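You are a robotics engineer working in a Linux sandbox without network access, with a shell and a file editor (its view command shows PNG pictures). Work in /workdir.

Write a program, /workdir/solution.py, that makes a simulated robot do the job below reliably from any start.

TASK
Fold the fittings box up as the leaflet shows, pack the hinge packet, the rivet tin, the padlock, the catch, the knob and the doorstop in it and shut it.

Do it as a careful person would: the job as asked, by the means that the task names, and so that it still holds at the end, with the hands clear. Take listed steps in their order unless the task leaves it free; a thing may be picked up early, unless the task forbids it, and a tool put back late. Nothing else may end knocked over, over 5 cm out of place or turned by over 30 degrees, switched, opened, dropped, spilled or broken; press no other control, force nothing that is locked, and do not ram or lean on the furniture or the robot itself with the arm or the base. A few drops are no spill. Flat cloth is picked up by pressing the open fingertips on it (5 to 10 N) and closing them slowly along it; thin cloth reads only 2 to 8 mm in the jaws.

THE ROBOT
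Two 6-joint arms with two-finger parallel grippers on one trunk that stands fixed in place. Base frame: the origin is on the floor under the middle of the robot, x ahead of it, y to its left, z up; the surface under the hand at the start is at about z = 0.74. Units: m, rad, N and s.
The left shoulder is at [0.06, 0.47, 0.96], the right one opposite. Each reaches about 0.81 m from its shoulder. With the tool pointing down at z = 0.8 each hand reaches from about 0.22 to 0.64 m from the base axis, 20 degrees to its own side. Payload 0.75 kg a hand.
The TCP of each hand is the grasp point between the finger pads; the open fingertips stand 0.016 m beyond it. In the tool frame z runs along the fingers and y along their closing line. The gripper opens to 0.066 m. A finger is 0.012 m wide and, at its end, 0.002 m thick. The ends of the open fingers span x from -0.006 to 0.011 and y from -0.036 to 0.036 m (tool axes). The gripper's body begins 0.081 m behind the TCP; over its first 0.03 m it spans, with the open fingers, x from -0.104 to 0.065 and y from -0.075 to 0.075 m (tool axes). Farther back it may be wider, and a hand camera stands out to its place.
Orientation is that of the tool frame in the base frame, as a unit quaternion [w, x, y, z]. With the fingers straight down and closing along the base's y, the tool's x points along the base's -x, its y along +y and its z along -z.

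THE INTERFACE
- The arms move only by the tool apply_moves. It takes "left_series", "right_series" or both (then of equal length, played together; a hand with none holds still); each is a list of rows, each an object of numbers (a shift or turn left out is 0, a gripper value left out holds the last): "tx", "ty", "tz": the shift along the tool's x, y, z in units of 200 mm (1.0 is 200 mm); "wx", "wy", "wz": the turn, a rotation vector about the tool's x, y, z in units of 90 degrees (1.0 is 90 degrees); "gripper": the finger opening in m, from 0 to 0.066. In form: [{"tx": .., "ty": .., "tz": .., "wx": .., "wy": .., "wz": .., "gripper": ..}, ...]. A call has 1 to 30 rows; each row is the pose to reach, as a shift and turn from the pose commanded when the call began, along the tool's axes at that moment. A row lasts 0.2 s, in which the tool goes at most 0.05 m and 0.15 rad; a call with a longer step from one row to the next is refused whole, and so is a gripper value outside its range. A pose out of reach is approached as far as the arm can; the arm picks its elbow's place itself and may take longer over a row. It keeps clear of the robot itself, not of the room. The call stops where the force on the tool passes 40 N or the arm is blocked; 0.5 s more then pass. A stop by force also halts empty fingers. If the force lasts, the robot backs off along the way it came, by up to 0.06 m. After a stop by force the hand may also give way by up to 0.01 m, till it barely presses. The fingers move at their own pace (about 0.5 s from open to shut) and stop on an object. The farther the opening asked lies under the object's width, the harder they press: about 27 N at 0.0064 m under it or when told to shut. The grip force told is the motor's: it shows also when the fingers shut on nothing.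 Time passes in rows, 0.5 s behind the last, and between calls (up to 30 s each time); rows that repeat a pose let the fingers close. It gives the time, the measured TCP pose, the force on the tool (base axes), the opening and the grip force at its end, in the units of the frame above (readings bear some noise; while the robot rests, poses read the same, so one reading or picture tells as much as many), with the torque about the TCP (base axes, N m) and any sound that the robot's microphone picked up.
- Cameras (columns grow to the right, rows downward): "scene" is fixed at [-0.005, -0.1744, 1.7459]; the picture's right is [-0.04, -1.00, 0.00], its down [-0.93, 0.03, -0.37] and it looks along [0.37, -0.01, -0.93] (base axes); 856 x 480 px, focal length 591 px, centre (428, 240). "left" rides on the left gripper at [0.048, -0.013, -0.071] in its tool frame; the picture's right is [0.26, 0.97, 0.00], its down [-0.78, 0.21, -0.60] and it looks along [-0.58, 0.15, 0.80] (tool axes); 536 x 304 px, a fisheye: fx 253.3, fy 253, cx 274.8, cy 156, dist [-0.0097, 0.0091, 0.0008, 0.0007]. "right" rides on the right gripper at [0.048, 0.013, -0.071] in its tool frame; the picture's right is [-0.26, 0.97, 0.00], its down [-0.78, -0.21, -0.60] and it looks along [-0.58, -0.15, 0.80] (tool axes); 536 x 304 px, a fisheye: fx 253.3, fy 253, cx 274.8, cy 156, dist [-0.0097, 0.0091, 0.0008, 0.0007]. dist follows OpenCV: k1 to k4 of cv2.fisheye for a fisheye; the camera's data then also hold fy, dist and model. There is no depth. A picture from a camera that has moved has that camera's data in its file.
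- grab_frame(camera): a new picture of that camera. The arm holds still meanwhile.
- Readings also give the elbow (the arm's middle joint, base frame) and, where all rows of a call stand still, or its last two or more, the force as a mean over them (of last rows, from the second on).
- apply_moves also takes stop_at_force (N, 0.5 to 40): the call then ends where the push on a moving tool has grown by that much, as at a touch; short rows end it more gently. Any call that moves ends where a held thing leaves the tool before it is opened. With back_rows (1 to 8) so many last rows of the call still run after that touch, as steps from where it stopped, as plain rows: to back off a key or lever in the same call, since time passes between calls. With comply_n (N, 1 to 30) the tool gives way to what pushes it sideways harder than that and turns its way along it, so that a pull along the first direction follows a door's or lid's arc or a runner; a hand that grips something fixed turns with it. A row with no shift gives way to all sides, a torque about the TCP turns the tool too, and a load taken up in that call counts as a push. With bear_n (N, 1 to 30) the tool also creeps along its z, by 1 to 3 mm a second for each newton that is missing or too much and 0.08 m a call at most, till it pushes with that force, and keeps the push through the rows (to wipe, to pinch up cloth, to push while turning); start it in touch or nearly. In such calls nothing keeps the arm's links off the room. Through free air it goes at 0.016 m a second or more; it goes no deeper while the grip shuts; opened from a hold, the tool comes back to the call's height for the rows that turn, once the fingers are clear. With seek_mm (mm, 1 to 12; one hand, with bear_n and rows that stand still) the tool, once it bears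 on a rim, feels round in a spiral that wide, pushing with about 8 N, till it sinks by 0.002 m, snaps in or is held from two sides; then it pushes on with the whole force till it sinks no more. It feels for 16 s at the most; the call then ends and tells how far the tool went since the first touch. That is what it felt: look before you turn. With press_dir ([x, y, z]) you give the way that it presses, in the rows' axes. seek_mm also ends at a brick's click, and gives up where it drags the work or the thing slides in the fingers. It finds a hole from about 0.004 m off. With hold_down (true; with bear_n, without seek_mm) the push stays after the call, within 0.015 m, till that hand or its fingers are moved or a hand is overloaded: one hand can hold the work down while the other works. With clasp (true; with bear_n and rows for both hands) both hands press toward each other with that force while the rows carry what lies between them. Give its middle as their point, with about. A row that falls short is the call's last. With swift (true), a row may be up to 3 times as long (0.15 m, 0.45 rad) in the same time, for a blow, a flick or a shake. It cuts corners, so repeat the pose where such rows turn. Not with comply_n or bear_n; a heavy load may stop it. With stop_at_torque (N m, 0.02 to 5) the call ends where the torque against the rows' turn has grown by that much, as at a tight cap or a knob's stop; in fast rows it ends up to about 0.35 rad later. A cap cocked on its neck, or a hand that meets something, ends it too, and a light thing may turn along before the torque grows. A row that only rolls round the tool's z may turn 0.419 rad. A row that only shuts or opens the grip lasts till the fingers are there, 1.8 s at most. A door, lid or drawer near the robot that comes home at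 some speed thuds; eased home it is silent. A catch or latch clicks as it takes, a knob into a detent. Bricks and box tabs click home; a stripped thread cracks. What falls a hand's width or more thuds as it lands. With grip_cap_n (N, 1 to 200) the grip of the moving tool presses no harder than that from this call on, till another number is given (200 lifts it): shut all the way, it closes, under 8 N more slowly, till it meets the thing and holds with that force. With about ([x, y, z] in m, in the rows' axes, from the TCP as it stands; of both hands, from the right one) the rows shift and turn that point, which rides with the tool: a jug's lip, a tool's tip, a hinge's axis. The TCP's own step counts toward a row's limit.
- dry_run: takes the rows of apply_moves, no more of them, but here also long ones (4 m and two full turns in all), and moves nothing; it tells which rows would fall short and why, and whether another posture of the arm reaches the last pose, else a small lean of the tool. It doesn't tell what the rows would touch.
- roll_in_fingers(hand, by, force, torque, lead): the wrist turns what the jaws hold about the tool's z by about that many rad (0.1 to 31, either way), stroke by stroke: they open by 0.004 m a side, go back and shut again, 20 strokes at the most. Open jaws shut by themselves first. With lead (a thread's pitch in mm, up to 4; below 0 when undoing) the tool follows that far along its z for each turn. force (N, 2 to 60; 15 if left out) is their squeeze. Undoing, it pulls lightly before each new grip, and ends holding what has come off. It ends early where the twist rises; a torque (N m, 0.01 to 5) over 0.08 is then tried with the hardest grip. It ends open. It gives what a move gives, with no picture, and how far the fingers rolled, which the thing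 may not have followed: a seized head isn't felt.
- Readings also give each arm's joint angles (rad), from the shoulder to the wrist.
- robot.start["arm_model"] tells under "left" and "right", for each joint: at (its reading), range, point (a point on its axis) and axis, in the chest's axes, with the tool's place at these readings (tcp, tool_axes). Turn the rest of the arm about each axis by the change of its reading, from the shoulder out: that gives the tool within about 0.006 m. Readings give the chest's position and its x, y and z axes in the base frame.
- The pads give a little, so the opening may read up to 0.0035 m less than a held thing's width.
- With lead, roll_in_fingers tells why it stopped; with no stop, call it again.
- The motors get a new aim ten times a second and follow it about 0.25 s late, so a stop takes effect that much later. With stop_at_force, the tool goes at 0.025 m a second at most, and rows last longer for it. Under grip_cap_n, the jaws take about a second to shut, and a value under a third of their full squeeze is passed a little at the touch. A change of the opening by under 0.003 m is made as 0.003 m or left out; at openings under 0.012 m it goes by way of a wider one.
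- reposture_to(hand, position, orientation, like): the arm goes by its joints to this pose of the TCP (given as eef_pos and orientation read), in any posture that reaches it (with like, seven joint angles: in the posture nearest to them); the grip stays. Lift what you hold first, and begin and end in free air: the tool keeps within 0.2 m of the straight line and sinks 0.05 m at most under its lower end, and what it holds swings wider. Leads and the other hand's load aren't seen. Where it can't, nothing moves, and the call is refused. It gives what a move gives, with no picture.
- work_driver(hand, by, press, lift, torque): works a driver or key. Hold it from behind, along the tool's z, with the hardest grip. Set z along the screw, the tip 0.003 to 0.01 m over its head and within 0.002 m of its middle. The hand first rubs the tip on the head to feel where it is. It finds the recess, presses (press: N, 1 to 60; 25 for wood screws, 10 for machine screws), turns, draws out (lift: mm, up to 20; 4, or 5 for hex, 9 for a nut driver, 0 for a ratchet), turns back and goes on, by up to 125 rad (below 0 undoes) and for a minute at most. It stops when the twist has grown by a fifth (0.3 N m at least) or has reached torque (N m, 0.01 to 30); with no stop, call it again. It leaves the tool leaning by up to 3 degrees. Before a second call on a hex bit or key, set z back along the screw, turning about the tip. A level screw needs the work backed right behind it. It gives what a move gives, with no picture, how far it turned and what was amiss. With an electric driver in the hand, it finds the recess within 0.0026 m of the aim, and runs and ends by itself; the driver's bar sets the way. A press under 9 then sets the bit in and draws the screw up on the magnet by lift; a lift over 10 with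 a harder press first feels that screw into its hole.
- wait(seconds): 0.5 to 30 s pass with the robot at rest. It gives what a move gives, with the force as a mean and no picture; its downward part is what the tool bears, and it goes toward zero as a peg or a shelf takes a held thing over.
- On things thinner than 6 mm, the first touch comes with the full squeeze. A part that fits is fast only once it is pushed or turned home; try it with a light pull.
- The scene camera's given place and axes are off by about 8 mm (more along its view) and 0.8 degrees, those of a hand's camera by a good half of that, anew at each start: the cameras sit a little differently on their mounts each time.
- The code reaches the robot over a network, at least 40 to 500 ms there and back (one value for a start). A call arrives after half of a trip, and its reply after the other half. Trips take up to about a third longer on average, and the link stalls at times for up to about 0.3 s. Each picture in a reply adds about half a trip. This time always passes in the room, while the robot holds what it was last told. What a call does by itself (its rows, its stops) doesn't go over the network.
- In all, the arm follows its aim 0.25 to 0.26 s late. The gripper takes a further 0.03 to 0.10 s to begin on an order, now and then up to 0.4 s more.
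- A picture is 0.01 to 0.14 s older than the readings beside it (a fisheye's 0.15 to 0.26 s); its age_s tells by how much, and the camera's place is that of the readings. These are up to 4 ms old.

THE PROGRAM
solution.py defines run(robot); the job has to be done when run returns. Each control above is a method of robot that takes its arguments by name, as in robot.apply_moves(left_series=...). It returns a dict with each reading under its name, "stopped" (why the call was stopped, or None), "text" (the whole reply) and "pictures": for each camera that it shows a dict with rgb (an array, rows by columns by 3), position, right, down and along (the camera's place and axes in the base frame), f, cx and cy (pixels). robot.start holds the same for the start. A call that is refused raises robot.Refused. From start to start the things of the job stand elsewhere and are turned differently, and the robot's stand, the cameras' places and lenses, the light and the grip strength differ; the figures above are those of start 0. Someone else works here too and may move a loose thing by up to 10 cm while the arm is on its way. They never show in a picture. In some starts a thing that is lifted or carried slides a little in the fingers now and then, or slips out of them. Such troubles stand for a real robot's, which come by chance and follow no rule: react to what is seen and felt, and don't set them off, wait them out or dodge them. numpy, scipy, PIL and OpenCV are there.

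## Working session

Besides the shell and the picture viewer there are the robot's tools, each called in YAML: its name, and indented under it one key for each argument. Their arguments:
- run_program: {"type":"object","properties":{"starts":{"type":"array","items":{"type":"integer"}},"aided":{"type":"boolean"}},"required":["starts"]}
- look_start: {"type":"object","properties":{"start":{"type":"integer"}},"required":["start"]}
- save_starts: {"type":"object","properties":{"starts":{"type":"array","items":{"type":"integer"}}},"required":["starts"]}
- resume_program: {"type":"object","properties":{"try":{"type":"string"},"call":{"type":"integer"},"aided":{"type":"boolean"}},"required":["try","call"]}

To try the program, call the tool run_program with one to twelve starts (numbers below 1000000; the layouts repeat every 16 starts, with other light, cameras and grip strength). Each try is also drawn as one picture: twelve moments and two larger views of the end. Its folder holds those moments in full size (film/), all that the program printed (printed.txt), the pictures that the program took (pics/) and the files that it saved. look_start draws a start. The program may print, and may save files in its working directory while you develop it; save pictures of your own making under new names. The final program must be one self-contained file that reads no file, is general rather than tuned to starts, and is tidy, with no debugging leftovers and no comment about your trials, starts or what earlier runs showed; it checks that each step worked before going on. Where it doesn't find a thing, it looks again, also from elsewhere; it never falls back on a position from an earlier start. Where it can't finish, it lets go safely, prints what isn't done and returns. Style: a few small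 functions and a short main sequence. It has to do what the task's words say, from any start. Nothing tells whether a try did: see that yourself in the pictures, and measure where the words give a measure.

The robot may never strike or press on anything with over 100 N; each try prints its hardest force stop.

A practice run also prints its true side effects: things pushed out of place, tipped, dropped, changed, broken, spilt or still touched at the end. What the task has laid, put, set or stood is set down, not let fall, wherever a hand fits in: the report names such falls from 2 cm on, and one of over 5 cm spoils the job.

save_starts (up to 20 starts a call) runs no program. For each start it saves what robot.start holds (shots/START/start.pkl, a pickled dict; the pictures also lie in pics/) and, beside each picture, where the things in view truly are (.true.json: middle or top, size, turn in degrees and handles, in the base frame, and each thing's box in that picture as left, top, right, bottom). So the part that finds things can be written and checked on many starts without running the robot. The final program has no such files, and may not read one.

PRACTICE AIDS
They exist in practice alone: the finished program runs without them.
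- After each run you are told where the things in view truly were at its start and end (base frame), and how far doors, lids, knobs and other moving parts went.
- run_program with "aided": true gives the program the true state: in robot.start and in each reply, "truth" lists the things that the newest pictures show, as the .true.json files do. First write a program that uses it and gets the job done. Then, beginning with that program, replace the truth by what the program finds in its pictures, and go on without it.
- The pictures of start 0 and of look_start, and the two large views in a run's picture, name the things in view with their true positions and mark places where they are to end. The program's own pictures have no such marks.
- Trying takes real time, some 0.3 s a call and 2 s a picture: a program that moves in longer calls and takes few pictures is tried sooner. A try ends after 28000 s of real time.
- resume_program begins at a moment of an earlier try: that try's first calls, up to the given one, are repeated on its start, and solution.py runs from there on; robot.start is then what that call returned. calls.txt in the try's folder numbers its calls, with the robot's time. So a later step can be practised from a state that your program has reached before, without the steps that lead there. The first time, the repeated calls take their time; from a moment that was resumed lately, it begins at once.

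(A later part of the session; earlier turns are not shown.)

```bash
cd /workdir && cat src/d_arm.py src/f_rig.py src/g_job.py
```

```text
# ---------------------------------------------------------------- the arms

OPEN = 66.0
TIP = vec(3.5, 0, 17.5)  # the middle of the fingertips in the tool's frame
UPPER_ARM, FOREARM, HAND, KINK = 305.94, 300.0, 199.7, 0.1974
FLANGE = vec((0, 0, 1), (0, 1, 0), (-1, 0, 0))
LIMITS = vec((-3.054, 3.054), (-1.815, 1.221), (0.035, 3.106), (-3.054, 3.054), (-1.832, 2.199), (-3.054, 3.054))
FRICTION = vec(3, 14, 8, 4, 4, 4) / 1000  # rad by which each joint lags behind its command
STIFFNESS = vec(73, 230, 250, 15, 37, 12) * 1000  # N mm per rad
LEVERS = vec(450, 450, 400, 150, 220, 90)  # mm that the hand sweeps per rad
SAG = vec(0, 34, 21, 0, 0, 0) / 1e6  # rad per mm of lever
FINGER_BALLS = vec((0, 1, 12, 7), (0, 4, 0, 9), (0, 8, -17, 14), (0, 12, -50, 26))
HAND_BALLS = vec((0, -55, -95, 26), (0, -20, -95, 28), (0, 20, -95, 28), (0, 55, -95, 26), (-78, 0, -100, 34),
                 (-45, 0, -105, 28), (50, 0, -80, 24), (0, 0, -135, 38), (0, 0, -170, 35))


class Goal(namedtuple('Goal', 'tip axes width push', defaults=(OPEN, np.zeros(3)))):
    """Where the fingertips are to be, how wide, and with what force they are to push there."""

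    def shifted(self, by):
        return Goal(self.tip + by, self.axes, self.width)

    def raised(self, by):
        return self.shifted(UP * by)

    def backed(self, by):
        return self.shifted(-self.axes[:, 2] * by)

    def eased(self):
        return self.raised(0)

    def opened(self, width):
        return self._replace(width=width)

    def pushing(self, force):
        return self._replace(push=self.push + force)


def at(box, p, axes, width=OPEN, finger=0, push=(0, 0, 0)):
    """The goal, given in the box's frame, that puts the lowest edge of the tips, or of one finger's, at a point."""
    axes = box.axes @ axes
    corner = vec(-4.5 * np.clip(8 * axes[2, 0], -1, 1), finger * width / 2, 0)
    return Goal(box.point(p) - axes @ corner, axes, width, box.axes @ vec(*push))


class Arm:
    """One arm: its kinematics, its calibration, and the commands that make up for its soft joints."""

    def __init__(self, name, start):
        self.name, self.side = name, 1 if name == 'left' else -1
        self.mirror, self.shoulder = np.diag([1., -self.side, 1]), vec(60, 470 * self.side, 960)
        self.offsets, self.sense = np.zeros((2, 6))
        self.cargo, self.holding = np.zeros((0, 4)), None
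        self.park = Goal(vec(300, 620 * self.side, 980), tool(-20 * self.side, 5))
        self.read(start)
        self.rest()
        self.command = self.told

    def read(self, reply):
        self.reading = vec(*reply[self.name + '_joint angles'])[[0, 1, 3, 4, 5, 6]]
        w, x, y, z = reply[self.name + '_orientation']
        self.width = float(np.clip(1000 * reply[self.name + '_grip_width'], 0, OPEN))
        self.told = 1000 * vec(*reply[self.name + '_eef_pos']), Rotation.from_quat([x, y, z, w]).as_matrix(), self.width
        self.joints = self.reading + self.offsets
        self.position, self.axes = self.correct(*self.told[:2], self.reading, self.offsets, np.zeros(6))
        self.tip = self.position + self.axes @ TIP

    def rest(self):
        """Makes the measured pose the goal."""
        self.goal, self.target = Goal(self.tip, self.axes, self.width), self.joints
        self.load, self.bias = np.zeros((2, 6))

    def correct(self, position, axes, reading, offsets, mount):
        """The true pose of something on the hand, from the pose told and the errors of the joints and of its mount."""
        (p0, R0), (p1, R1) = self.forward(reading)[:2], self.forward(reading + offsets)[:2]
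        return p1 + R1 @ (R0.T @ (position - p0) + mount[:3]), R1 @ R0.T @ axes @ rotation(mount[3:])

    def forward(self, q):
        """The tool's position and axes, and a point on each joint's axis and that axis."""
        turned = about(2, q[0])
        elbow = turned @ about(1, q[1] + KINK)[:, 2] * UPPER_ARM
        forearm = turned @ about(1, q[1] + q[2] - np.pi / 2)
        wrist, rolled = elbow + forearm[:, 0] * FOREARM, forearm @ about(0, q[3])
        axes = rolled @ about(1, q[4]) @ about(0, q[5]) @ FLANGE
        points = self.shoulder + vec(0 * elbow, 0 * elbow, elbow, wrist, wrist, wrist) @ self.mirror
        turns = vec(UP, turned[:, 1], turned[:, 1], forearm[:, 0], rolled[:, 1], axes[:, 2]) @ self.mirror * -self.side
        axes = self.mirror @ axes @ self.mirror
        return points[3] + axes[:, 2] * HAND, axes, points, turns

    def solve(self, goal):
        """The joint angles for a goal, and by how many mm it could be missed and still be reached with ease."""
        wrist = self.mirror @ (goal.tip - goal.axes @ (TIP + UP * HAND) - self.shoulder)
        spare = UPPER_ARM + FOREARM - 2 - norm(wrist)
        span = norm(wrist) + min(spare, 0)
        heading = np.arctan2(wrist[1], wrist[0])
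        pitch = np.arctan2(norm(wrist[:2]), wrist[2]) - KINK
        pitch -= np.arccos((UPPER_ARM ** 2 + span ** 2 - FOREARM ** 2) / (2 * UPPER_ARM * span))
        bend = np.pi + KINK - np.arccos((UPPER_ARM ** 2 + FOREARM ** 2 - span ** 2) / (2 * UPPER_ARM * FOREARM))
        L = (about(2, heading) @ about(1, pitch + bend - np.pi / 2)).T @ self.mirror @ goal.axes @ self.mirror @ FLANGE.T
        q = vec(heading, pitch, bend, np.arctan2(L[1, 0], -L[2, 0]), np.arccos(np.clip(L[0, 0], -1, 1)),
                np.arctan2(L[0, 1], L[0, 2]))
        read = q - self.offsets
        return q, min(spare, 300 * min((read - LIMITS[:, 0]).min() - 0.03, (LIMITS[:, 1] - read).min() - 0.03,
                                       read[4] - 0.15, 2.4 - abs(read[3])))

    def ease(self, *goals):
        return min(self.solve(goal)[1] for goal in goals)

    def row(self, q, width, push=np.zeros(3)):
        """The pose to command so that the joints come to q, and push, against their sag and friction."""
        position, axes, points, turns = self.forward(q)
        lever = np.cross(turns, position + axes @ TIP - points)
        load = lever @ push / STIFFNESS
        self.sense = np.clip(self.sense + (q - self.target + load - self.load) / 0.003, -1, 1)
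        self.target, self.load = q, load
        sag = -np.cross(turns, position - points)[:, 2] * SAG
        return *self.forward(q - self.offsets - sag + FRICTION * self.sense + self.bias + load)[:2], width

    def series(self, rows):
        """Rows as the robot takes them: relative to the pose last commanded."""
        origin, turn, _ = self.command
        return [dict(zip(('tx', 'ty', 'tz', 'wx', 'wy', 'wz', 'gripper'), map(float, (
            *(position - origin) @ turn / 200, *rotation_vector(turn.T @ axes) * 2 / np.pi,
            np.clip(width, 0, OPEN) / 1000)))) for position, axes, width in rows]

    def balls(self, q=None, width=None, whole=False):
        """Balls (x, y, z, radius) that fill the hand, what it holds and the forearm, or the whole arm."""
        position, axes, points, _ = self.forward(self.joints if q is None else q)
        finger = FINGER_BALLS + (0, (self.width if width is None else width) / 2, 0, 0)
        hand = np.vstack([finger, finger * (1, -1, 1, 1), HAND_BALLS, self.cargo])
        hand[:, :3] = position + hand[:, :3] @ axes.T
        links = [(*points[3] + (points[2] - points[3]) * t, 40) for t in (0, 0.2, 0.4, 0.6)]
        if whole:
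            links += [(*points[2] + (end - points[2]) * t, 62) for end in points[[0, 3]] for t in (0, 0.2, 0.4)]
            links += [(*points[0] + (points[2] - points[0]) * t, 75) for t in (0, 0.2, 0.4)]
        return np.vstack([hand, links])


def gap(balls, others):
    return (norm(balls[:, None, :3] - others[:, :3], axis=2) - balls[:, None, 3] - others[:, 3]).min()


def headroom(balls):
    """How far balls are from the bench and from the robot's trunk."""
    trunk = np.hypot(np.maximum(balls[:, 0] - 180, 0), np.maximum(balls[:, 2] - 870, 0))
    return np.minimum(trunk, balls[:, 2] - BENCH) - balls[:, 3]


# ---------------------------------------------------------------- moving

def between(a, b, t):
    """The pose that lies a part t of the way from pose a to pose b."""
    return a[0] + (b[0] - a[0]) * t, a[1] @ rotation(rotation_vector(a[1].T @ b[1]) * t)


def strides(a, b, step, turn):
    """How many steps of some length and turn lie between two poses."""
    return max(norm(b[0] - a[0]) / step, norm(rotation_vector(a[1].T @ b[1])) / turn)


def paced(rows):
    """Each arm's rows, with more put in wherever a step would be longer than the robot allows."""
    result = {arm: [arm.command] for arm in rows}
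    for moment in zip(*rows.values()):
        legs = [(series, series[-1], row) for series, row in zip(result.values(), moment)]
        count = 1 + int(max(strides(a, b, 48, 0.145) for _, a, b in legs))
        for series, a, b in legs:
            series += [(*between(a, b, (k + 1) / count), b[2]) for k in range(count)]
    return {arm: series[1:] for arm, series in result.items()}


class Rig:
    """Moves the two arms."""

    def __init__(self, robot):
        self.robot, self.reply, self.clicks = robot, robot.start, 0
        self.left, self.right = self.arms = Arm('left', robot.start), Arm('right', robot.start)

    def other(self, arm):
        return self.right if arm is self.left else self.left

    def call(self, control, **arguments):
        try:
            reply = getattr(self.robot, control)(**arguments)
        except self.robot.Refused as refusal:
            raise Failed(f'a call was refused: {refusal}')
        self.clicks += ''.join(re.findall('heard.*', reply['text'])).count('click')
        if 'time_s' in reply:
            self.reply = reply
            for arm in self.arms:
                arm.read(reply)
        return reply

    def wait(self, seconds):
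        self.call('wait', seconds=seconds)

    def play(self, rows, **options):
        """Sends rows for one arm or both, 30 at a time."""
        while any(rows.values()):
            rows = paced(rows)
            reply = self.call('apply_moves', **options, **{
                arm.name + '_series': arm.series(series[:30]) for arm, series in rows.items()})
            for arm, series in rows.items():
                arm.command = series[:30][-1]
            done, count = 30, max(map(len, rows.values()))
            if 'now the measured one' in reply['text']:
                rows = {arm: rows.get(arm, [arm.command] * count) for arm in self.arms}
                for arm in self.arms:
                    arm.command = arm.told
            if 'left the tool' in (reply['stopped'] or '') and not any(len(arm.cargo) for arm in self.arms):
                done = max(int(re.search(r'row (\d+)', reply['text']).group(1)) - 1, 1)  # card slid out of a pinch
            elif reply['stopped'] or 'out of reach' in reply['text']:
                for arm in self.arms:
                    arm.rest()
                raise Failed(reply['stopped'] or 'a pose was out of reach')
            rows = {arm: series[done:] for arm, series in rows.items()}

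    def move(self, arm, *goals, also=(), step=25, turn=0.11, hold=0, **options):
        """Moves in straight lines through the goals, and the other arm in step with it through its own."""
        paths = {arm: goals, self.other(arm): also} if also else {arm: goals}
        rows = {mover: [] for mover in paths}
        for k in range(len(goals)):
            legs = {mover: (mover.goal, path[min(k, len(path) - 1)]) for mover, path in paths.items()}
            count = max(max(strides(a, b, step, turn), norm(b.push - a.push) / 6, 1) for a, b in legs.values())
            for mover, (a, b) in legs.items():
                for t in np.linspace(0, 1, int(count + 1.99))[1:]:
                    q = mover.solve(Goal(*between(a, b, t)))[0]
                    rows[mover].append(mover.row(q, b.width, a.push + (b.push - a.push) * t))
                mover.goal = b
        self.play({mover: series + series[-1:] * hold for mover, series in rows.items()}, **options)

    def grip(self, arm, width, rows=4, **options):
        self.move(arm, arm.goal.opened(width), hold=rows - 1, **options)

    def settle(self, arm, tolerance=1.5):
        """Corrects the command until the fingertips have got to their goal."""
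        for _ in range(3):
            if norm(arm.tip - arm.goal.tip) < tolerance:
                return
            error = np.where(abs(arm.target - arm.joints) > 0.0015, arm.target - arm.joints, 0)
            arm.bias = arm.bias + error * np.where(np.sign(error) * arm.sense > 0.5, 1, 0.5)
            arm.sense = np.where(error, np.sign(error), arm.sense)
            self.move(arm, arm.goal)

    def route(self, arm, goal, obstacles):
        """Joint angles to pass on the way to a goal: the shortest of some raised and widened ways that is clear."""
        tree, others = cKDTree(obstacles), self.other(arm).balls(whole=True)

        def clearance(q, width):
            balls = arm.balls(q, width)
            room = min((tree.query(balls[:, :3])[0] - balls[:, 3]).min(), headroom(balls).min())
            return min(room, gap(balls, others) - 8), balls[0, :3]

        def via(end, height, shift=(0, 0)):
            tip = vec(*end.tip[:2] + vec(*shift) * (1, arm.side), max(end.tip[2], BENCH + height))
            return np.clip(arm.solve(end._replace(tip=tip))[0], *(LIMITS + (0.12, -0.12)).T + arm.offsets)

        def danger(way):
            worst = 0
            for k, (a, b) in enumerate(zip(way, way[1:])):
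                for t in np.linspace(0, 1, int(abs(b - a) @ LEVERS / 30) + 2)[1:]:
                    clear, place = clearance(a + (b - a) * t, goal.width if k else arm.goal.width)
                    worst = max(worst, min(20, *(c - 3 + 0.2 * norm(place - p) for c, p in ends)) - clear)
            return worst

        first, last = arm.target, arm.solve(goal)[0]
        ends = clearance(first, arm.goal.width), clearance(last, goal.width)
        ways = [[first, first, last]] + [
            [first, via(arm.goal, height), via(arm.goal, height, shift), via(goal, height, shift), via(goal, height), last]
            for height in (70, 110, 160, 220, 290) for shift in ((0, 0), (-50, 0), (0, 90), (-50, 180))]
        tried = []
        for way in sorted(ways, key=lambda way: (abs(np.diff(way, axis=0)) @ LEVERS).sum()):
            tried.append((danger(way), way))
            if not tried[-1][0]:
                break
        worst, way = min(tried, key=lambda pair: pair[0])
        dbg(route=(arm.name, len(tried), worst, [round(c) for c, _ in ends]))
        if worst > 25:
            raise Failed('no way is clear')
        return way

    def swing(self, arm, way, goal):
        """Moves by the joints along a way to a goal."""
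        rows, arm.bias = [], np.zeros(6)
        for k, (a, b) in enumerate(zip(way, way[1:])):
            poses = [arm.forward(q)[:2] for q in np.linspace(a, b, 9)]
            pace = max(strides(*leg, 35, 0.125) for leg in zip(poses, poses[1:]))
            if pace > 0.005 or k == len(way) - 2:
                steps = np.linspace(a, b, int(max(8 * pace, abs(b - a).max() / 0.2)) + 2)[1:]
                rows += [arm.row(q, goal.width if k else arm.goal.width) for q in (*steps, b)]
        arm.goal = goal
        self.play({arm: rows})


# ---------------------------------------------------------------- looking

Sighting = namedtuple('Sighting', 'arm reading told seen weight round')
ERRORS = np.r_[np.tile(np.repeat((0.05, 0.05, 6, 0.008), 3), 2), np.repeat((8, 0.014), 3)]
WIDE = (34, 24, 16, 10, 6, 4, 2.5, 1.5, 1)
WALLS = ('far side', 'near side', 'far front ear', 'near front ear', 'front', 'top', 'inner')


class Job(Rig):
    """The robot, and what it knows of its own errors, the box, the fittings and the room."""

    def __init__(self, robot):
        super().__init__(robot)
        self.box, self.room, self.places, self.packed = Box(0, 0), None, {}, set()
        self.solids, self.locked, self.tucked = np.zeros((1, 3)), False, False
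        self.errors, self.sightings, self.rounds = np.zeros(30), [], []

    def camera(self, arm, reading, told, errors):
        """The true pose of an arm's camera, or of the scene camera."""
        if arm is None:
            return told[0] + errors[24:27], told[1] @ rotation(errors[27:30])
        return arm.correct(*told, reading, *errors[12 * self.arms.index(arm):][:12].reshape(2, 6))

    def view(self, arm=None):
        """A new picture from an arm's camera, or from the scene camera."""
        name = arm.name if arm else 'scene'
        view = View(self.call('grab_frame', camera=name)['pictures'][name])
        view.position, view.axes = self.camera(arm, arm and arm.reading, view.told, self.errors)
        if arm and arm.holding:
            view.doubt = 2, 0.02
        for each in self.arms:
            if each is arm:
                view.hide_fingers(arm.position, arm.axes, arm.width)
            else:
                view.hide_balls(each.balls(whole=True))
        return view

    def sight(self, arm=None):
        """Notes where a camera sees itself over the flat blank, and calibrates anew."""
        view = self.view(arm)
        view.doubt = 8, 0.05 if arm else 0.014
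        fit = best(fit_box(self.box, [view], 0.01, scales=WIDE[k:]) for k in range(4))
        dbg(sight=(arm, view, fit))
        if fit.share < 0.36:
            return False
        error = fit.cameras[0]
        seen = self.box.local(view.position + error[:3]), self.box.axes.T @ view.axes @ rotation(error[3:])
        spread = fit.spread[3:, 3:] + np.diag(np.repeat((0.7, 0.003 if arm else 0.0005), 3) ** 2)
        weight = np.linalg.inv(np.linalg.cholesky(spread))
        self.sightings.append(Sighting(arm, arm and arm.reading, view.told, seen, weight, len(self.rounds) - 1))
        self.calibrate()
        return True

    def calibrate(self):
        """Finds the errors, and the blank's place in each round, that agree best with all sightings."""
        def misfit(x):
            misses = [x[:30] / ERRORS]
            for s in self.sightings:
                position, axes = self.camera(s.arm, s.reading, s.told, x)
                box = Box(*x[30 + 3 * s.round:][:3])
                miss = s.weight @ np.r_[position - box.point(s.seen[0]), rotation_vector(s.seen[1].T @ box.axes.T @ axes)]
                misses.append(miss / (1 + miss @ miss / 50) ** 0.35)
            return np.concatenate(misses)
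        scale = np.r_[ERRORS, np.tile((8, 8, 1), len(self.rounds))]
        x = least_squares(misfit, np.concatenate([self.errors, *self.rounds]), x_scale=scale, max_nfev=6).x
        dbg(misfit=misfit(x))
        self.errors, self.rounds = x[:30], list(x[30:].reshape(-1, 3))
        self.box.place = self.rounds[-1].copy()
        for arm, offsets in zip(self.arms, x[:24].reshape(2, 12)[:, :6]):
            arm.target, arm.offsets = arm.target + offsets - arm.offsets, offsets
            arm.read(self.reply)
            position, axes = arm.forward(arm.target)[:2]
            arm.goal = arm.goal._replace(tip=position + axes @ TIP, axes=axes)

    def loose(self, doubt):
        """The hinges that may have moved since they were last seen."""
        return {name: doubt for name, angle in self.box.angles.items() if angle and not (self.locked and name in WALLS)}

    def look(self, *arms, scan=(), shift=4):
        """Fits the box anew to the hands' pictures. scan names the hinges to measure, and other angles to try."""
        views = [self.view(arm) for arm in arms]
        scan = {name: [*angles] or [self.box.angle(name)] for name, angles in dict(scan).items()}
        guesses = [self.box.bent(dict(zip(scan, angles))) for angles in product(*scan.values())]
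        loose = {**self.loose(3), **dict.fromkeys(scan, 7)}
        if len(guesses) > 3:
            rough = [fit_box(guess, views, shift, dict.fromkeys(scan, 7), scales=(6, 2.5)) for guess in guesses]
            guesses = [fit.box for fit in sorted(rough, key=lambda fit: -fit.score)[:3]]
        fit = best(fit_box(guess, views, shift, loose, scales=(6, 3, 1.5, 1)) for guess in guesses)
        if fit.share < 0.33 or shift > 4:
            fit = best([fit, *(fit_box(fit.box, views, 12, loose, scales=WIDE[k:]) for k in range(4))])
        dbg(look=(arms, scan, fit))
        if fit.share < 0.2:
            raise Failed('the box is not where it was expected')
        self.box = Box(*fit.box.place, {**self.box.angles, **{name: fit.box.angle(name) for name in scan}})

    def obstacles(self, but=None):
        """Points on everything that the arms must keep clear of."""
        fittings = [placed(footprint(name), place) for name, place in self.places.items() if name != but]
        return np.vstack([self.box.surface(), self.solids, *fittings])

    def travel(self, arm, goal):
        """Takes an arm to a goal through free air. The other one makes room unless it is holding the box."""
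        if goal is not arm.park and not self.other(arm).holding:
            self.park(self.other(arm))
        if arm.ease(goal) < -3:
            raise Failed('a pose is out of reach')
        self.swing(arm, self.route(arm, goal, self.obstacles()), goal)

    def park(self, *arms):
        for arm in arms or self.arms:
            if norm(arm.goal.tip - arm.park.tip) > 60:
                self.travel(arm, arm.park)


# ---------------------------------------------------------------- getting ready

def survey(job, upset=False):
    """Finds the box, the room and the loose fittings in a picture of the whole bench."""
    job.park()
    view = job.view()
    guesses = job.box, search_box(view, job.box, range(-180, 180, 4)).box
    fit = best(fit_box(guess, [view], 6, job.loose(6)) for guess in guesses)
    for name in job.loose(6) if upset else ():
        guesses = [fit.box.bent({name: angle}) for angle in range(1, 100, 14)]
        other = best(fit_box(guess, [view], 3, {**job.loose(3), name: 7}, scales=(3, 1.5, 1)) for guess in guesses)
        fit = other if other.score > fit.score + 2 else fit
    if fit.share < 0.3:
        raise Failed('the box is not in sight')
    job.box, job.room = fit.box, Room(view, fit.box)
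    for name in FITTINGS.keys() - job.packed:
        job.places[name], score = job.room.find(name)
        dbg(item=(name, job.places[name], score))
        if score < 0.45:
            del job.places[name]
    job.solids = job.room.solids(job.places)
    dbg(look=((), None, fit))


def viewpoint(job, arm, azimuth, lean, roll):
    """A free pose with this orientation from which the arm's camera looks at the blank, if there is one."""
    axes, solids = tool(azimuth * arm.side, lean) @ yawed(roll * arm.side), cKDTree(job.solids)
    for v, u in product((90, 0, 150, -90, -170), (0, -60, 60)):
        goal = Goal(job.box.point((u, v * arm.side - 50 * (arm is job.right), 0)) - axes @ (-100, 0, 115), axes)
        q, ease = arm.solve(goal)
        balls = arm.balls(q)
        if ease > 20 and min((solids.query(balls[:, :3])[0] - balls[:, 3]).min(), headroom(balls).min()) > 40:
            return goal


def calibrate(job, orientations):
    """Calibrates both arms and the scene camera by looking at the flat blank from several sides."""
    survey(job)
    earlier = list(job.sightings)
    job.rounds.append(job.box.place.copy())
    try:
        job.sight()
        for arm in job.arms:
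            for goal in filter(None, (viewpoint(job, arm, *orientation) for orientation in orientations)):
                job.travel(arm, goal)
                job.sight(arm)
            if sum(sighting.arm is arm for sighting in job.sightings) < 2:
                raise Failed(f'the {arm.name} camera does not find the box')
        survey(job)
        if norm(job.box.place - job.rounds[-1]) > 6:
            raise Failed('the box has moved')
    except Failed:
        job.sightings = earlier
        job.rounds.pop()
        raise
```

```bash
cd /workdir && cat src/i_fold.py
```

```text
# ---------------------------------------------------------------- holding and dragging the box

class Hold(namedtuple('Hold', 'spot azimuth lean width push', defaults=(90, 45, 40, (0, 0, -15)))):
    """How a hand presses on the box. At azimuth 90 its fingers lean toward the other arm."""

    def goal(self, box, arm):
        return at(box, self.spot, tool(-self.azimuth * arm.side, self.lean), self.width)


ON_BASE = Hold((0, -5, 3))
BEHIND_BASE = Hold((0, -55, 3), width=OPEN)
ON_LID = {u: Hold((u, -178, 3)) for u in (-30, 30)}
BY_LID_HINGE = Hold((0, -163, 3))
ON_FRONT_WALL = Hold((0, 69, 55), push=(0, -3, -15))


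def let_go(job, *arms):
    """Takes the hands off the box."""
    arms = [arm for arm in arms or job.arms if arm.holding]
    if arms:
        paths = [[arm.goal.eased(), arm.goal.raised(25)] for arm in arms]
        job.move(arms[0], *paths[0], also=paths[1] if paths[1:] else ())
    for arm in arms:
        arm.holding = None


def press(job, arm, how):
    """Sets a hand's fingertips on the box."""
    job.travel(arm, how.goal(job.box, arm).raised(35))
    job.look(arm)
    goal = how.goal(job.box, arm)
    job.move(arm, goal.raised(6))
    job.settle(arm, 3)
    job.move(arm, goal, goal.pushing(job.box.axes @ how.push), step=3)
    arm.holding = how


def hold(job, arm, how):
    """Holds the box down with one hand."""
    if arm.holding != how:
        let_go(job)
        press(job, arm, how)


def light_hold(job, arm, spots, place):
    """The hold on one of some spots that has the most reach and room both where the box is and at another place."""
    def spare(how, box):
        q, ease = arm.solve(how.goal(box, arm))
        balls, card = arm.balls(q, how.width), box.surface()
        distances = cKDTree(np.vstack([job.solids, card[card[:, 2] > BENCH + 6]])).query(balls[:, :3])[0]
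        return min(ease, (distances - balls[:, 3]).min(), headroom(balls)[balls[:, 3] > 30].min(), 30)

    holds = [Hold((*spot, 3), azimuth, lean, 50, (0, 0, -8)) for spot in spots for azimuth in (90, 60) for lean in (15, 30, 45)]
    return max(holds, key=lambda how: min(spare(how, job.box), spare(how, Box(*place, job.box.angles))))


def drag(job, place):
    """Slides the box over the bench to a place, with both hands pressed lightly on it."""
    def miss():
        return norm((job.box.place - place) * (1.2, 0.8, 3))

    def path(arm):
        start = arm.goal
        goals = [Goal(stage.point(job.box.local(start.tip)), stage.axes @ job.box.axes.T @ start.axes, *start[2:])
                 for stage in (Box(*p) for p in np.linspace(job.box.place, place, 5))]
        return [goal.pushing(3.6 * unit(goals[-1].tip - start.tip)) for goal in goals]

    def finish(arm):
        end = arm.goal
        return [end._replace(tip=end.tip + (end.tip - arm.tip) * (1, 1, 0)), end.eased()]

    for tolerance in (10, 10, 13, 16):
        if miss() < tolerance:
            return
        let_go(job)
        front = [(0, 105), (-50, 155)] if job.box.angle('front') < 5 else [(0, 10), (0, -30)]
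        for arm, spots in zip(job.arms, (front, [(0, -200), (-30, -230), (30, -230)])):
            press(job, arm, light_hold(job, arm, spots, place))
        job.move(job.left, *path(job.left), also=path(job.right), step=12, turn=0.05)
        dbg(state='dragged')
        job.move(job.left, *finish(job.left), also=finish(job.right))
        job.box = Box(*place, job.box.angles)
        let_go(job)
        job.look(*job.arms, shift=12)
    if miss() > 20:
        raise Failed('the box does not slide into place')


# ---------------------------------------------------------------- folding

def spring(length, angle, lever):
    """The force with which a hinge of some length resists being bent."""
    return 1.08 * length * np.radians(max(min(angle, 21), 0.45 * angle)) / lever


class Crease:
    """A panel that lies flat, and the poses in which one fingertip bends it up from behind its free edge."""

    def __init__(self, name, point, reach, length, azimuth, lean, scoop=7):
        self.name, self.point, self.reach, self.length, self.scoop = name, vec(*point, SKIN), reach, length, scoop
        self.axis, self.upright = vec(*PANELS[name].axis, 0), tool(azimuth, lean)
        self.outward = np.cross(UP, self.axis)
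        self.finger = np.sign(self.upright[:, 1] @ self.outward)

    def axes(self, tilt):
        return rotation(-self.axis * np.radians(tilt)) @ self.upright

    def turned(self, angle):
        return rotation(self.axis * np.radians(angle))

    def goal(self, box, angle, beyond=0, depth=0, behind=1.5, inward=0, lift=0):
        """The finger at the panel's edge, or beyond it, or some depth down its back, pushing inward and lifting."""
        tilt, turn = np.interp(angle, (50, 100), (self.scoop, 25)), self.turned(angle)
        p = self.point + turn @ (self.outward * (self.reach + beyond) - UP * behind)
        p -= depth * self.turned(max(angle, 94 - tilt)) @ self.outward
        return at(box, vec(*p[:2], max(p[2], 0)), self.axes(tilt), OPEN - 36 * ramp(angle, 95, 135), self.finger,
                  turn @ (UP * lift - self.outward * inward))


SIDES = Crease('far side', (96.4, 15), 51.4, 141, -90, 30), Crease('near side', (-96.4, 15), 51.4, 141, -90, 12, 12)
WINGS = Crease('far wing', (92.3, -205), 43.2, 126, 90, 30), Crease('near wing', (-92.3, -205), 43.2, 126, 90, 12, 12)
FRONT = Crease('front', (0, 74.1), 105.9, 195, 0, 8, 18)
FLAP = Crease('flap', (0, -263.3), 42.8, 175, 0, 8, 12)


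def pry(job, arm, crease, force):
    """Presses a fingertip against a flat panel's edge and lifts the panel by it, so that it stays off the bench."""
    def goal(angle, **options):
        return crease.goal(job.box, angle, **options)

    def braced(angle):
        return held.pushing(job.box.axes @ crease.outward * 0.5 * force * np.cos(np.radians(angle)))

    def lift(*angles):
        job.move(arm, *(goal(a, behind=1, inward=force, lift=spring(crease.length, a, crease.reach) + force / 5)
                        for a in angles), also=[braced(a) for a in angles], step=30, hold=6)

    held = job.other(arm).goal
    job.travel(arm, goal(0, beyond=5).raised(25))
    job.move(arm, goal(0, beyond=5).raised(7))
    job.settle(arm, 1)
    job.look(arm)
    job.box.angles[crease.name] = 1
    job.move(arm, goal(0, beyond=4).raised(3), goal(0, beyond=4, lift=-5), step=2)
    job.move(arm, goal(0, inward=force, lift=-4), goal(0, inward=force, lift=-1), also=[braced(0)], step=2)
    lift(12, 23)
    dbg(state='23')
    lift(26, 29, 32, 35)
    dbg(state='pried')
    job.move(arm, goal(35), goal(35, beyond=15), also=[held])
    job.look(arm, scan={crease.name: range(1, 32, 6)})


def bend(job, arm, crease, end, dwell):
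    """Bends a raised panel over to an angle and keeps it there a while, so that the card takes a set."""
    def pushed(a):
        lift = spring(crease.length, a, crease.reach - 14) * (1 - 0.4 * ramp(a, 90, 150)) + 6 * ramp(a, 150, 172)
        return crease.goal(job.box, a, depth=14, inward=150 / crease.reach * ramp(a, 80, 40), lift=lift)

    start = job.box.angle(crease.name)
    job.travel(arm, crease.goal(job.box, max(start - 12, 30), beyond=15))
    job.move(arm, crease.goal(job.box, max(start - 12, min(start, 30)), beyond=6, depth=14), step=15)
    job.settle(arm, 2)
    job.move(arm, *map(pushed, np.linspace(start, end, int((end - start) / 10) + 2)), step=15)
    job.wait(dwell)
    dbg(state='bent')
    arm.bias, rest = np.zeros(6), 0.58 * end
    job.move(arm, *(crease.goal(job.box, a, depth=14) for a in np.linspace(end, rest - 18, 8)))
    job.move(arm, arm.goal.raised(35))
    if rest > 70:  # an upright panel is best seen from inside
        job.travel(arm, at(job.box, crease.point - 80 * crease.outward + UP * 85, crease.upright))
    ears = {name: (-5,) for name, panel in PANELS.items() if panel.parent == crease.name and 'ear' in name}
    job.look(*job.arms, scan={crease.name: (start, *rest + np.arange(-28, 15, 7)), **ears})


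def fold(job, arm, how, crease, end, dwell, least, force=10):
    """Creases a panel, while the other hand holds the box, until it stands at some least angle by itself."""
    hold(job, job.other(arm), how)
    slack = -4
    for _ in range(9):
        angle = job.box.angle(crease.name)
        if angle >= least - slack:
            return
        if crease.reach * np.radians(angle) < 7:
            pry(job, arm, crease, force)
        else:
            bend(job, arm, crease, min(end + 1.5 * (slack + 4), 172), dwell)
            slack += 4
    raise Failed(f'the {crease.name} does not stay up')


def ear_goal(box, name, angle, width=12, above=0, off=1.5, force=0):
    """The narrowly open fingers astride an ear's end, one of them against its outer face."""
    su, sv = (1 if 'far' in name else -1), (1 if 'front' in name else -1)
    p, axes = box.on(name, (su * (118.4 + above), sv * 119.7, -off), {name: angle})
    down, along, normal = -su * axes[:, 0], axes[:, 1], axes[:, 2]
    if su > 0:  # on the far side the hand leans away from the leaflet
        out = vec(0.7, -0.7 * sv, 0)
        down = unit(down + 0.22 * (out @ along) * along + 0.18 * max(out @ normal, 0) * normal)
    x = unit(sv * (along - down * (along @ down)))
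    return Goal(box.point(p + normal * width / 2), box.axes @ vec(x, np.cross(down, x), down).T, width,
                box.axes @ normal * force)


def fold_ear(job, arm, how, name, end, least):
    """Swings an ear of a standing side wall in, until it stays at some least angle."""
    def goal(*arguments, **options):
        return ear_goal(job.box, name, *arguments, **options)

    hold(job, job.other(arm), how)
    for _ in range(3):
        start = job.box.angle(name)
        if start >= least:
            return
        job.travel(arm, goal(start, 30, above=45, off=15))
        job.settle(arm, 2)
        job.look(arm, scan={name: ()})
        start = job.box.angle(name)
        job.move(arm, goal(start, 30, off=15), goal(start, off=5))
        job.move(arm, *(goal(a, force=spring(60, a, 48)) for a in np.linspace(start, end, int((end - start) / 7.5) + 1)),
                 step=15, turn=0.14)
        job.wait(6)
        dbg(state='bent')
        arm.bias, rest = np.zeros(6), 0.58 * end
        job.move(arm, *map(goal, np.linspace(end, rest, 6)), goal(rest, 24, off=12), goal(rest, 24, above=60, off=12),
                 turn=0.14)
        job.look(*job.arms, scan={name: (start, *rest + np.arange(-28, 15, 7))})
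        end += 5
    if job.box.angle(name) < least - 10:
        raise Failed(f'the {name} does not stay in')


def prefold_wall(job):
    """Takes the half raised front wall between the fingers and turns them, which bends its two upper hinges."""
    def goal(front, tilt, width=8, reach=48, off=2):
        p, _ = job.box.on('front', (0, 74.1 + reach, off), {'front': front})
        return at(job.box, p, FRONT.axes(tilt), width, -FRONT.finger)

    arm, front = job.left, job.box.angle('front')
    hold(job, job.right, BEHIND_BASE)
    job.travel(arm, goal(front, 90 - front, 30, 125, 15))
    job.move(arm, goal(front, 90 - front, 30, off=15), goal(front, 90 - front, off=4))
    job.move(arm, *(goal(front + (20 - front) * t, 90 - front + (front - 123) * t) for t in np.linspace(0.2, 1, 5)))
    job.settle(arm, 2)
    job.wait(6)
    dbg(state='bent')
    arm.bias = np.zeros(6)
    job.move(arm, goal(30, -10), goal(40, 0), goal(40, 0, 30, off=10))
    job.move(arm, arm.goal.raised(80))
    job.look(*job.arms, scan={'front': (35, 49), 'top': (50,), 'inner': (3, 18, 33)})


def roll_wall(job):
    """Rolls the inner wall over the ears and down inside, while the other finger pushes the front wall upright."""
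    def goal(front, roll, reach=38, off=0, astride=False):
        angles = {'front': front, 'top': min(roll, 90), 'inner': max(roll - 90, 0)}
        p, axes = job.box.on('inner', (0, 131.9 + reach, -SKIN - off), angles)
        tilt = 20 * ramp(roll, 160, 110)
        width = (77 + 33 / np.tan(np.radians(front)) - p[1]) / np.cos(np.radians(tilt)) if astride else OPEN
        return at(job.box, (0, *p[1:]), FRONT.axes(tilt), min(width, OPEN), -FRONT.finger, 2 * axes[:, 2])

    arm, front, roll = job.left, job.box.angle('front'), job.box.angle('top') + job.box.angle('inner')
    hold(job, job.right, BEHIND_BASE)
    if roll < 90:
        job.travel(arm, goal(front, roll, 30, 20).raised(20))
        job.move(arm, goal(front, roll, 30, 20))
        job.settle(arm, 2)
        job.move(arm, *(goal(*way) for way in np.linspace((front, roll, 30), (70, 85, 38), 5)), step=15)
        dbg(state='85')
        job.move(arm, goal(72, 100), goal(75, 112), step=10)
    else:
        job.travel(arm, goal(front, roll, astride=True).raised(30))
        job.move(arm, goal(front, roll, astride=True), step=10)
    job.move(arm, *(goal(front, 112, astride=True) for front in (75, 82, 90)), step=5)
    dbg(state='112')
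    job.move(arm, *(goal(90, roll, astride=True) for roll in (120, 135, 150, 160)), step=10)
    dbg(state='160')


def seat_tabs(job):
    """Pinches the inner wall against the front wall and drags it down until both tabs have clicked into their slots."""
    def goal(z, width, push=0):
        return at(job.box, (0, max(76, 70 + width / 2) - width / 2, z), FRONT.axes(0), width, push=(0, 0, push))

    arm, clicks = job.left, job.clicks
    for _ in range(4):
        if job.clicks >= clicks + 2 or arm.width > 38:
            break
        width = max(arm.width, 15) + 3
        job.grip(arm, width, 3, grip_cap_n=200)
        job.move(arm, goal(11, width), step=3)
        dbg(state='low')
        z = job.box.local(arm.tip)[2]
        job.move(arm, goal(z, width), goal(z, 12), goal(z, 0, 3), hold=8)
        dbg(state='pinched')
        if arm.width < 10.5:
            job.move(arm, goal(z, 0, -18), hold=2)
            job.move(arm, goal(z - 2, 0, -18), hold=8, grip_cap_n=10)
            dbg(state='dragged')
    job.move(arm, goal(15, max(arm.width + 10, 30)), hold=3, grip_cap_n=200)
    job.move(arm, arm.goal.raised(90))
    return job.clicks >= clicks + 2
```

```bash
cd /workdir && cat src/e_find.py src/h_carry.py
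```

```text
# ---------------------------------------------------------------- finding things

CELL = 2.5
MAP = np.stack(np.meshgrid(np.arange(130, 800, CELL), np.arange(-720, 720, CELL), BENCH, indexing='ij'), -1)[:, :, 0]
Fitting = namedtuple('Fitting', 'shape width grip turns spot')


def block(length, width, low, high):
    return vec(*product((-length / 2, length / 2), (-width / 2, width / 2), (low, high)))


def disc(diameter, *heights):
    return vec(*((diameter / 2 * np.cos(a), diameter / 2 * np.sin(a), z) for a in np.arange(16) * np.pi / 8
                 for z in heights))


SHACKLE, RIDGE = block(24, 24, 5, 11) + (27, 0, 0), block(46, 18, 3, 16)
# Each fitting's corners, its width and what the jaws read across it, the turn after which it looks the same again
# (0 if round), and its spot in the box.
FITTINGS = {
    'hinge packet': Fitting(block(79, 25, 0, 20), 25, 24, 180, (-52, -20)),
    'rivet tin': Fitting(disc(39, 0, 20), 39, 38, 0, (52, -33)),
    'padlock': Fitting(block(30, 34, 0, 16), 34, 33, 360, (-2, -25)),
    'catch': Fitting(np.vstack([block(46, 28, 0, 3), RIDGE]), 28, 18, 180, (52, 22)),
    'knob': Fitting(np.vstack([disc(20, 0), disc(30, 15, 21), disc(22, 24)]), 30, 26, 0, (-52, 41)),
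    'doorstop': Fitting(np.vstack([disc(34, 0), disc(29, 22)]), 34, 29, 0, (-2, 37))}


def placed(shape, place):
    """A shape's points when it stands at (x, y, z, yaw)."""
    return shape @ yawed(place[3]).T + place[:3]


def grown(mask, by):
    return cv2.distanceTransform(np.uint8(~mask), cv2.DIST_L2, 5) <= by / CELL


def footprint(name):
    """Points that fill a fitting."""
    shape = np.vstack([FITTINGS[name].shape] + [SHACKLE] * (name == 'padlock'))
    return np.vstack([shape * t + corner * (1 - t) for corner in shape[::1 + len(shape) // 9] for t in (0.15, 0.3, 0.5, 1)])


def cell(points):
    return np.round((points[:, :2] - MAP[0, 0, :2]) / CELL).astype(int)


def cells(points):
    """The map's cells that points lie over."""
    mask, (i, j) = np.zeros(MAP.shape[:2], bool), cell(points).T
    keep = (i >= 0) & (i < mask.shape[0]) & (j >= 0) & (j < mask.shape[1])
    mask[i[keep], j[keep]] = True
    return mask


def covered(view, points):
    """The map's cells that a surface, given by its points, hides in a view."""
    return ~grown(~grown(cells(view.on_level(view.pixels(points), BENCH)), 9), 9)


def search_box(view, box, yaws):
    """Finds the box anywhere on the bench, by its card being brighter and more tan than what surrounds it."""
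    pixels = view.pixels(MAP)
    card, seen = view.sample(view.bright + 3 * np.minimum(view.tan, 0.7), pixels), view.shows(pixels)
    card = np.where(seen, np.clip(card - np.median(card[seen]), -0.5, 0.9), 0.2).astype(np.float32)
    guesses = []
    for yaw in yaws:
        trial = Box(450, 0, yaw, box.angles)
        shape = covered(view, trial.surface())
        rim = grown(shape, 25) & ~shape
        left, top, width, height = cv2.boundingRect(np.uint8(rim))
        pattern = np.float32(shape / shape.sum() - rim / rim.sum())[top:top + height, left:left + width]
        match = cv2.matchTemplate(cv2.copyMakeBorder(card, 40, 40, 40, 40, cv2.BORDER_CONSTANT), pattern, cv2.TM_CCORR)
        _, score, _, (column, row) = cv2.minMaxLoc(match)
        trial.place[:2] += (vec(row - top, column - left) - 40) * CELL
        guesses.append((score, trial))
    guesses = [guess for _, guess in sorted(guesses, key=lambda g: -g[0])[:6]]
    return best(fit_box(guess, [view], 12, scales=(8, 5, 3, 1.5, 1)) for guess in guesses)


def tints(colour):
    """How much each pixel looks like each fitting, from its colour against the bench's."""
    light, yellow, red = np.moveaxis(colour + np.float32((0, 0.22, 0.13)), -1, 0)
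    grey = ramp(np.hypot(yellow, 1.5 * red), 0.23, 0.11)
    return {'hinge packet': ramp(yellow, -0.08, -0.2),
            'rivet tin': ramp(red, -0.03, -0.11) * ramp(abs(yellow - 0.07), 0.22, 0.14),
            'padlock': ramp(yellow - 2.6 * red, 0.15, 0.35) * ramp(yellow + 0.6 * light, 0.38, 0.52),
            'catch': grey * ramp(light, 0.05, 0.25),
            'knob': ramp(red, 0.5, 0.75),
            'doorstop': grey * ramp(light, -0.1, -0.25),
            'steel': grey}


def locate(view, name, place):
    """Fits a fitting's shape to a picture near a place. Gives the place and how well it fits, up to 1."""
    fitting = FITTINGS[name]
    ring = view.pixels(placed(np.vstack([disc(size, 0) for size in (60, 80, 100, 120)]), place))
    if view.shows(ring).sum() < 10:
        return place, 0
    colours = view.sample(view.colour, ring)[view.shows(ring)]
    woody = colours[:, 2] >= np.percentile(colours[:, 2], 30)
    left, top, width, height = cv2.boundingRect(np.int32(np.clip(ring, 0, vec(*view.free.shape[::-1]) - 1)))
    window = np.s_[top:top + height, left:left + width]
    tint, seen = tints(view.colour[window] - np.median(colours[woody], 0)), view.free[window] > 0
    own = np.maximum(tint[name], tint['catch'] * 0.8) if name in ('hinge packet', 'rivet tin') else tint[name]

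    def area(shape, place):
        return cv2.fillConvexPoly(np.zeros(seen.shape, np.uint8), view.hull(placed(shape, place)) - (left, top), 1) > 0

    def shaded(place):
        return area(RIDGE, place) & ~area(RIDGE[1::2], place) if name == 'catch' else ~seen

    def overlap(place):
        body, dim = area(fitting.shape, place) & seen, shaded(place)
        total = (own - 0.45)[body & ~dim].sum() + 0.25 * own[body & dim].sum()
        return total + (tint['steel'][area(SHACKLE, place) & seen].sum() if name == 'padlock' else 0)

    for step in (8, 8, 4, 4, 2, 2, 1, 1, 0.5):
        place = max((place + vec(x, y, 0, 0) * step for x, y in product((0, -1, 1), repeat=2)), key=overlap)
        turns = range(0, fitting.turns, 15) if step > 2 else vec(0, -2, 2) * step
        if fitting.turns:
            place = max((place + vec(0, 0, 0, turn) for turn in turns), key=overlap)
    whole = area(fitting.shape, place)
    body, rim = whole & seen, area(fitting.shape + 9 * unit(fitting.shape * (1, 1, 0)), place) & ~whole & seen
    if body.sum() < 0.5 * cv2.contourArea(view.hull(placed(fitting.shape, place))) or not rim.any():
        return place, 0
    body &= ~shaded(place)
    return place, min(own[body].mean(), 2.5 * tint[name][body].mean()) - 1.5 * max(own[rim].mean() - 0.1, 0)


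def opened(mask, by):
    """A mask without its parts that are narrower than twice some length."""
    return grown(~grown(~mask, by), by)


def around(image):
    """The mean of a map between 25 and 50 mm from each cell."""
    outer, inner = (cv2.blur(np.float32(image), (size, size)) for size in (41, 21))
    return (41 ** 2 * outer - 21 ** 2 * inner) / (41 ** 2 - 21 ** 2)


def find_boards(white):
    """Points on each leaflet's board and stand. A board leans back by 30 degrees from its lower edge."""
    sheets = np.uint8(grown(~grown(~grown(white, 3), 7), 11))
    for outline in cv2.findContours(sheets, cv2.RETR_EXTERNAL, cv2.CHAIN_APPROX_NONE)[0]:
        if cv2.contourArea(outline) * CELL ** 2 < 8000:
            continue
        corners = MAP[tuple(cv2.approxPolyDP(cv2.convexHull(outline), 2, True)[:, 0, ::-1].T)]
        edges = [(a, b) for a, b in zip(corners, np.roll(corners, -1, 0)) if abs(unit(b - a)[1]) > 0.9]
        a, b = min(edges, key=lambda edge: (edge[0] + edge[1])[0] - norm(edge[1] - edge[0]) / 2, default=corners[:2])
        a, b = sorted((a, b), key=lambda end: abs(end[1]))
        along = unit(b - a)
        back = np.cross(along, UP) * np.sign(along[1])
        foot = np.linspace(a - 5 * along, a + (max(norm(b - a), 418) + 5) * along, 54)
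        yield from (foot + back * d + UP * 1.73 * d for d in range(0, 155, 4))
        yield from (foot[[0, -1]] + back * d + UP * z for d in range(0, 200, 8) for z in range(0, int(1.7 * d), 8))


class Room:
    """The bench as a picture shows it: where it is bare, the leaflets' boards and the clutter of other things."""

    def __init__(self, view, box):
        pixels, card = view.pixels(MAP), covered(view, box.surface())
        colour, seen = view.sample(view.colour, pixels), view.shows(pixels)
        self.view, self.wood = view, np.median(colour[grown(card, 60) & ~grown(card, 12) & seen], 0)
        light, yellow, red = cv2.split(cv2.GaussianBlur(colour, (0, 0), 1.2) - self.wood)
        white = seen & (light > 0.1) & (np.hypot(yellow + 0.2, 2 * red + 0.24) < 0.12)
        self.boards = np.vstack([MAP[-1, -1], *find_boards(white)])
        self.hidden = ~seen | covered(view, self.boards)
        plain = (np.hypot(*np.gradient(light)) < 0.045) & (np.hypot(yellow, 2 * red) < 0.13)
        _, patches, sizes, _ = cv2.connectedComponentsWithStats(np.uint8(opened(plain & ~self.hidden & ~card, 12)))
        self.bare = (patches > 0) & (sizes[patches, cv2.CC_STAT_AREA] * CELL ** 2 > 8000)
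        outline = cv2.convexHull(np.argwhere(self.bare)[:, ::-1])
        self.bench = cv2.fillConvexPoly(np.zeros(seen.shape, np.uint8), outline, 1) > 0
        self.clutter = opened(~(plain | grown(card | self.hidden, 10) | grown(~self.bench, 8)), 4)

    def solids(self, places):
        """Points on the boards and on all clutter but the fittings at these places."""
        fittings = [covered(self.view, placed(footprint(name), place)) for name, place in places.items()]
        others = opened(self.clutter & ~grown(np.any([self.clutter & False, *fittings], 0), 12), 5)
        feet = MAP[::3, ::3][others[::3, ::3]]
        points = np.vstack([feet + UP * z for z in (8, 22, 36, 50)] + [self.boards[:1]])
        behind = self.view.on_level(self.view.pixels(points), BENCH)
        return np.vstack([self.boards, points[View.sample(np.uint8(others), cell(behind)[:, ::-1]) > 0]])

    def crop(self, view, but):
        """Hides all that a view shows beside the bench, but for a thing given by its points."""
        points = view.on_level(np.indices(view.free.shape[::-1]).T.reshape(-1, 2), BENCH)
        spots = np.clip(cell(points)[:, ::-1], -9, 9999).reshape(*view.free.shape, 2)
        bench = view.sample(np.uint8(grown(self.bench, 8)), spots, cv2.INTER_NEAREST)
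        view.free &= cv2.dilate(cv2.fillConvexPoly(bench, view.hull(but), 1), np.ones((15, 15)))
        return view

    def find(self, name):
        """Searches the whole bench for a fitting. Gives its place and how well it fits."""
        colour = self.view.sample(self.view.colour, self.view.pixels(MAP + UP * 15)) - self.wood
        colour[..., 0] -= cv2.medianBlur(np.uint8(np.clip(colour[..., 0] * 80 + 128, 0, 255)), 41) / 80 - 1.6
        tint = tints(colour)[name] * ~self.hidden
        crowd = around(np.maximum(self.clutter, 0.5 * (~self.bench | self.hidden)))
        hope = (cv2.GaussianBlur(tint, (0, 0), 4) - around(tint)) * (1 - crowd) * grown(self.bench, 25)
        found = [(None, 0)]
        for _ in range(4):
            peak = np.unravel_index(hope.argmax(), hope.shape)
            if hope[peak] > 0.1:
                place, score = locate(self.view, name, vec(*MAP[peak], 0))
                found.append((place, score * (1 - crowd[peak])))
            hope[grown(cells(MAP[peak][None]), 35)] = 0
        dbg(found=found[1:])
        return max(found, key=lambda pair: pair[1])
# ---------------------------------------------------------------- carrying fittings

Plan = namedtuple('Plan', 'arm take put place')


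def grasp(name, place, turn, lean, tilt=0):
    """The open fingers round a fitting, turned against its length, leaning along and tilted across the jaws."""
    axes, width = tool(place[3] + turn, lean), FITTINGS[name].width + 24
    tip = place[:3] + UP * (6 + 0.3 * abs(tilt)) - 4.5 * axes[:, 0] + 6 * axes[:, 2] * (1, 1, 0)
    return Goal(tip, rotation(yawed(place[3] + turn)[:, 0] * np.radians(tilt)) @ axes, width)


def plan(job, name, targets):
    """The way to take a fitting and put it on one of some targets that leaves the most room and reach to spare."""
    fitting, tree = FITTINGS[name], cKDTree(job.obstacles(but=name))

    def spare(arm, goal):
        ease = arm.ease(goal, goal.backed(45))
        if ease < 0:
            return -100
        balls = np.vstack([arm.balls(arm.solve(end)[0], goal.width) for end in (goal, goal.backed(25))])
        room = tree.query(balls[:, :3])[0] - balls[:, 3] - 10 * (balls[:, 3] > 20)
        return min(ease, room.min() + 6, headroom(balls)[balls[:, 3] > 20].min() - 10, 12)

    found = [(-np.inf, None)]
    for arm, lean in product(job.arms, range(0, 41, 8)):
        takes = [(spare(arm, goal) - abs(tilt) / 3, turn, goal)
                 for turn in range(0, 360, 180 if fitting.turns else 20)
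                 for tilt in ((0, -10, 10, -20, 20) if fitting.turns else (0,))
                 for goal in [grasp(name, job.places[name], turn, lean, tilt)]]
        for worth, turn, take in sorted(takes, key=lambda option: -option[0])[:4]:
            for place, cost in targets if worth > -15 else ():
                put = grasp(name, place, turn * bool(fitting.turns), lean).opened(fitting.width + 9)
                twist = norm(rotation_vector(take.axes.T @ put.axes))
                if worth + 12 - lean / 8 - cost - twist > max(value for value, _ in found):
                    found.append((worth + spare(arm, put) - lean / 8 - cost - twist, Plan(arm, take, put, place)))
    value, chosen = max(found, key=lambda option: option[0])
    dbg(plan=(name, value, chosen))
    return chosen if value > -15 else None


def approach(job, name, targets):
    """Hovers over a fitting until the hand's camera has seen it where it is to be taken. Gives the plan."""
    chosen = None
    for _ in range(7):
        if name not in job.places:
            survey(job)
            continue
        if not (chosen := plan(job, name, targets)):
            raise Failed(f'the {name} is out of reach')
        arm, expected = chosen.arm, job.places[name]
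        job.travel(arm, chosen.take.backed(45))
        job.settle(arm)
        view = job.room.crop(job.view(arm), placed(footprint(name), expected))
        job.places[name], score = locate(view, name, expected)
        change = job.places[name] - expected
        dbg(item=(name, job.places[name], score))
        if score < 0.5:
            del job.places[name]
        elif norm(change[:2]) < 6 and abs(np.sin(np.radians(change[3]))) < 0.12:
            return chosen._replace(take=chosen.take.shifted(change[:3]))
    raise Failed(f'the {name} was not found')


def carry(job, name, targets):
    """Picks a fitting up and sets it down on one of some targets."""
    def check():
        if not fitting.grip - 7 < arm.width < fitting.width + 5:
            arm.cargo = arm.cargo[:0]
            raise Failed(f'the {name} is not in the fingers')

    fitting, (arm, take, put, place) = FITTINGS[name], approach(job, name, targets)
    job.move(arm, take.backed(20), take, step=12)
    job.settle(arm)
    job.grip(arm, 0, 6)
    dbg(held=(name, arm.width))
    check()
    body = placed(fitting.shape * 0.75, job.places.pop(name))
    arm.cargo = np.c_[(body - arm.position) @ arm.axes, np.full(len(body), 8)]
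    job.move(arm, take.raised(40).opened(0), step=15)
    check()
    job.travel(arm, put.raised(65).opened(0))
    job.settle(arm, 2)
    check()
    job.move(arm, put.raised(8).opened(0), step=15)
    job.settle(arm, 2)
    job.move(arm, put.raised(-1).opened(0), step=4)
    check()
    job.places[name], arm.cargo = place, arm.cargo[:0]
    job.grip(arm, max(arm.width + 9, put.width))
    job.move(arm, arm.goal.raised(25), arm.goal.raised(65), step=15)


def bare_spots(job, name, keep_free, near):
    """Targets on bare bench for a fitting, each with a cost that grows with its distance from a point."""
    free = job.room.bare & ~keep_free & ~grown(cells(job.obstacles(but=name)), 5)
    room = cv2.distanceTransform(np.uint8(free), cv2.DIST_L2, 5) * CELL - norm(footprint(name)[:, :2], axis=1).max()
    cost = norm(MAP - near, axis=2) / 25 - np.minimum(room, 20) / 4 + np.where(room < 4, 1000, 0)
    spots = []
    while len(spots) < 14 and cost.min() < 500:
        spots.append((MAP.reshape(-1, 3)[cost.argmin()], cost.min()))
        cost[norm(MAP - spots[-1][0], axis=2) < 45] = 1000
    return [(vec(*spot, yaw), cost - spots[0][1]) for spot, cost in spots for yaw in range(0, 360, 45)]


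def clear_way(job, places):
    """Moves the fittings that lie where the box will be slid, on its way to some places, aside."""
    way = [job.box.place, *places]
    steps = np.vstack([np.linspace(a, b, 12) for a, b in zip(way, way[1:])])
    swept = grown(cells(np.vstack([Box(*place, job.box.angles).surface() for place in steps])), 25)
    for name in FITTINGS:
        if name in job.places and (cells(placed(footprint(name), job.places[name])) & swept).any():
            carry(job, name, bare_spots(job, name, grown(swept, 8), job.places[name][:3]))


def pack(job, name):
    """Puts a fitting on its spot in the box, by way of a nearer place on the bench if the hand needs that."""
    def spots():
        return [(vec(*job.box.point((*FITTINGS[name].spot, 3)), job.box.place[2] + turn), 0) for turn in (90, -90)]

    if name in job.packed:
        return
    if name in job.places and not plan(job, name, spots()):
        near = vec(400, 330 * np.sign(job.places[name][1]), BENCH)
        carry(job, name, bare_spots(job, name, grown(cells(job.box.surface()), 50), near))
    carry(job, name, spots())
    job.packed.add(name)
```

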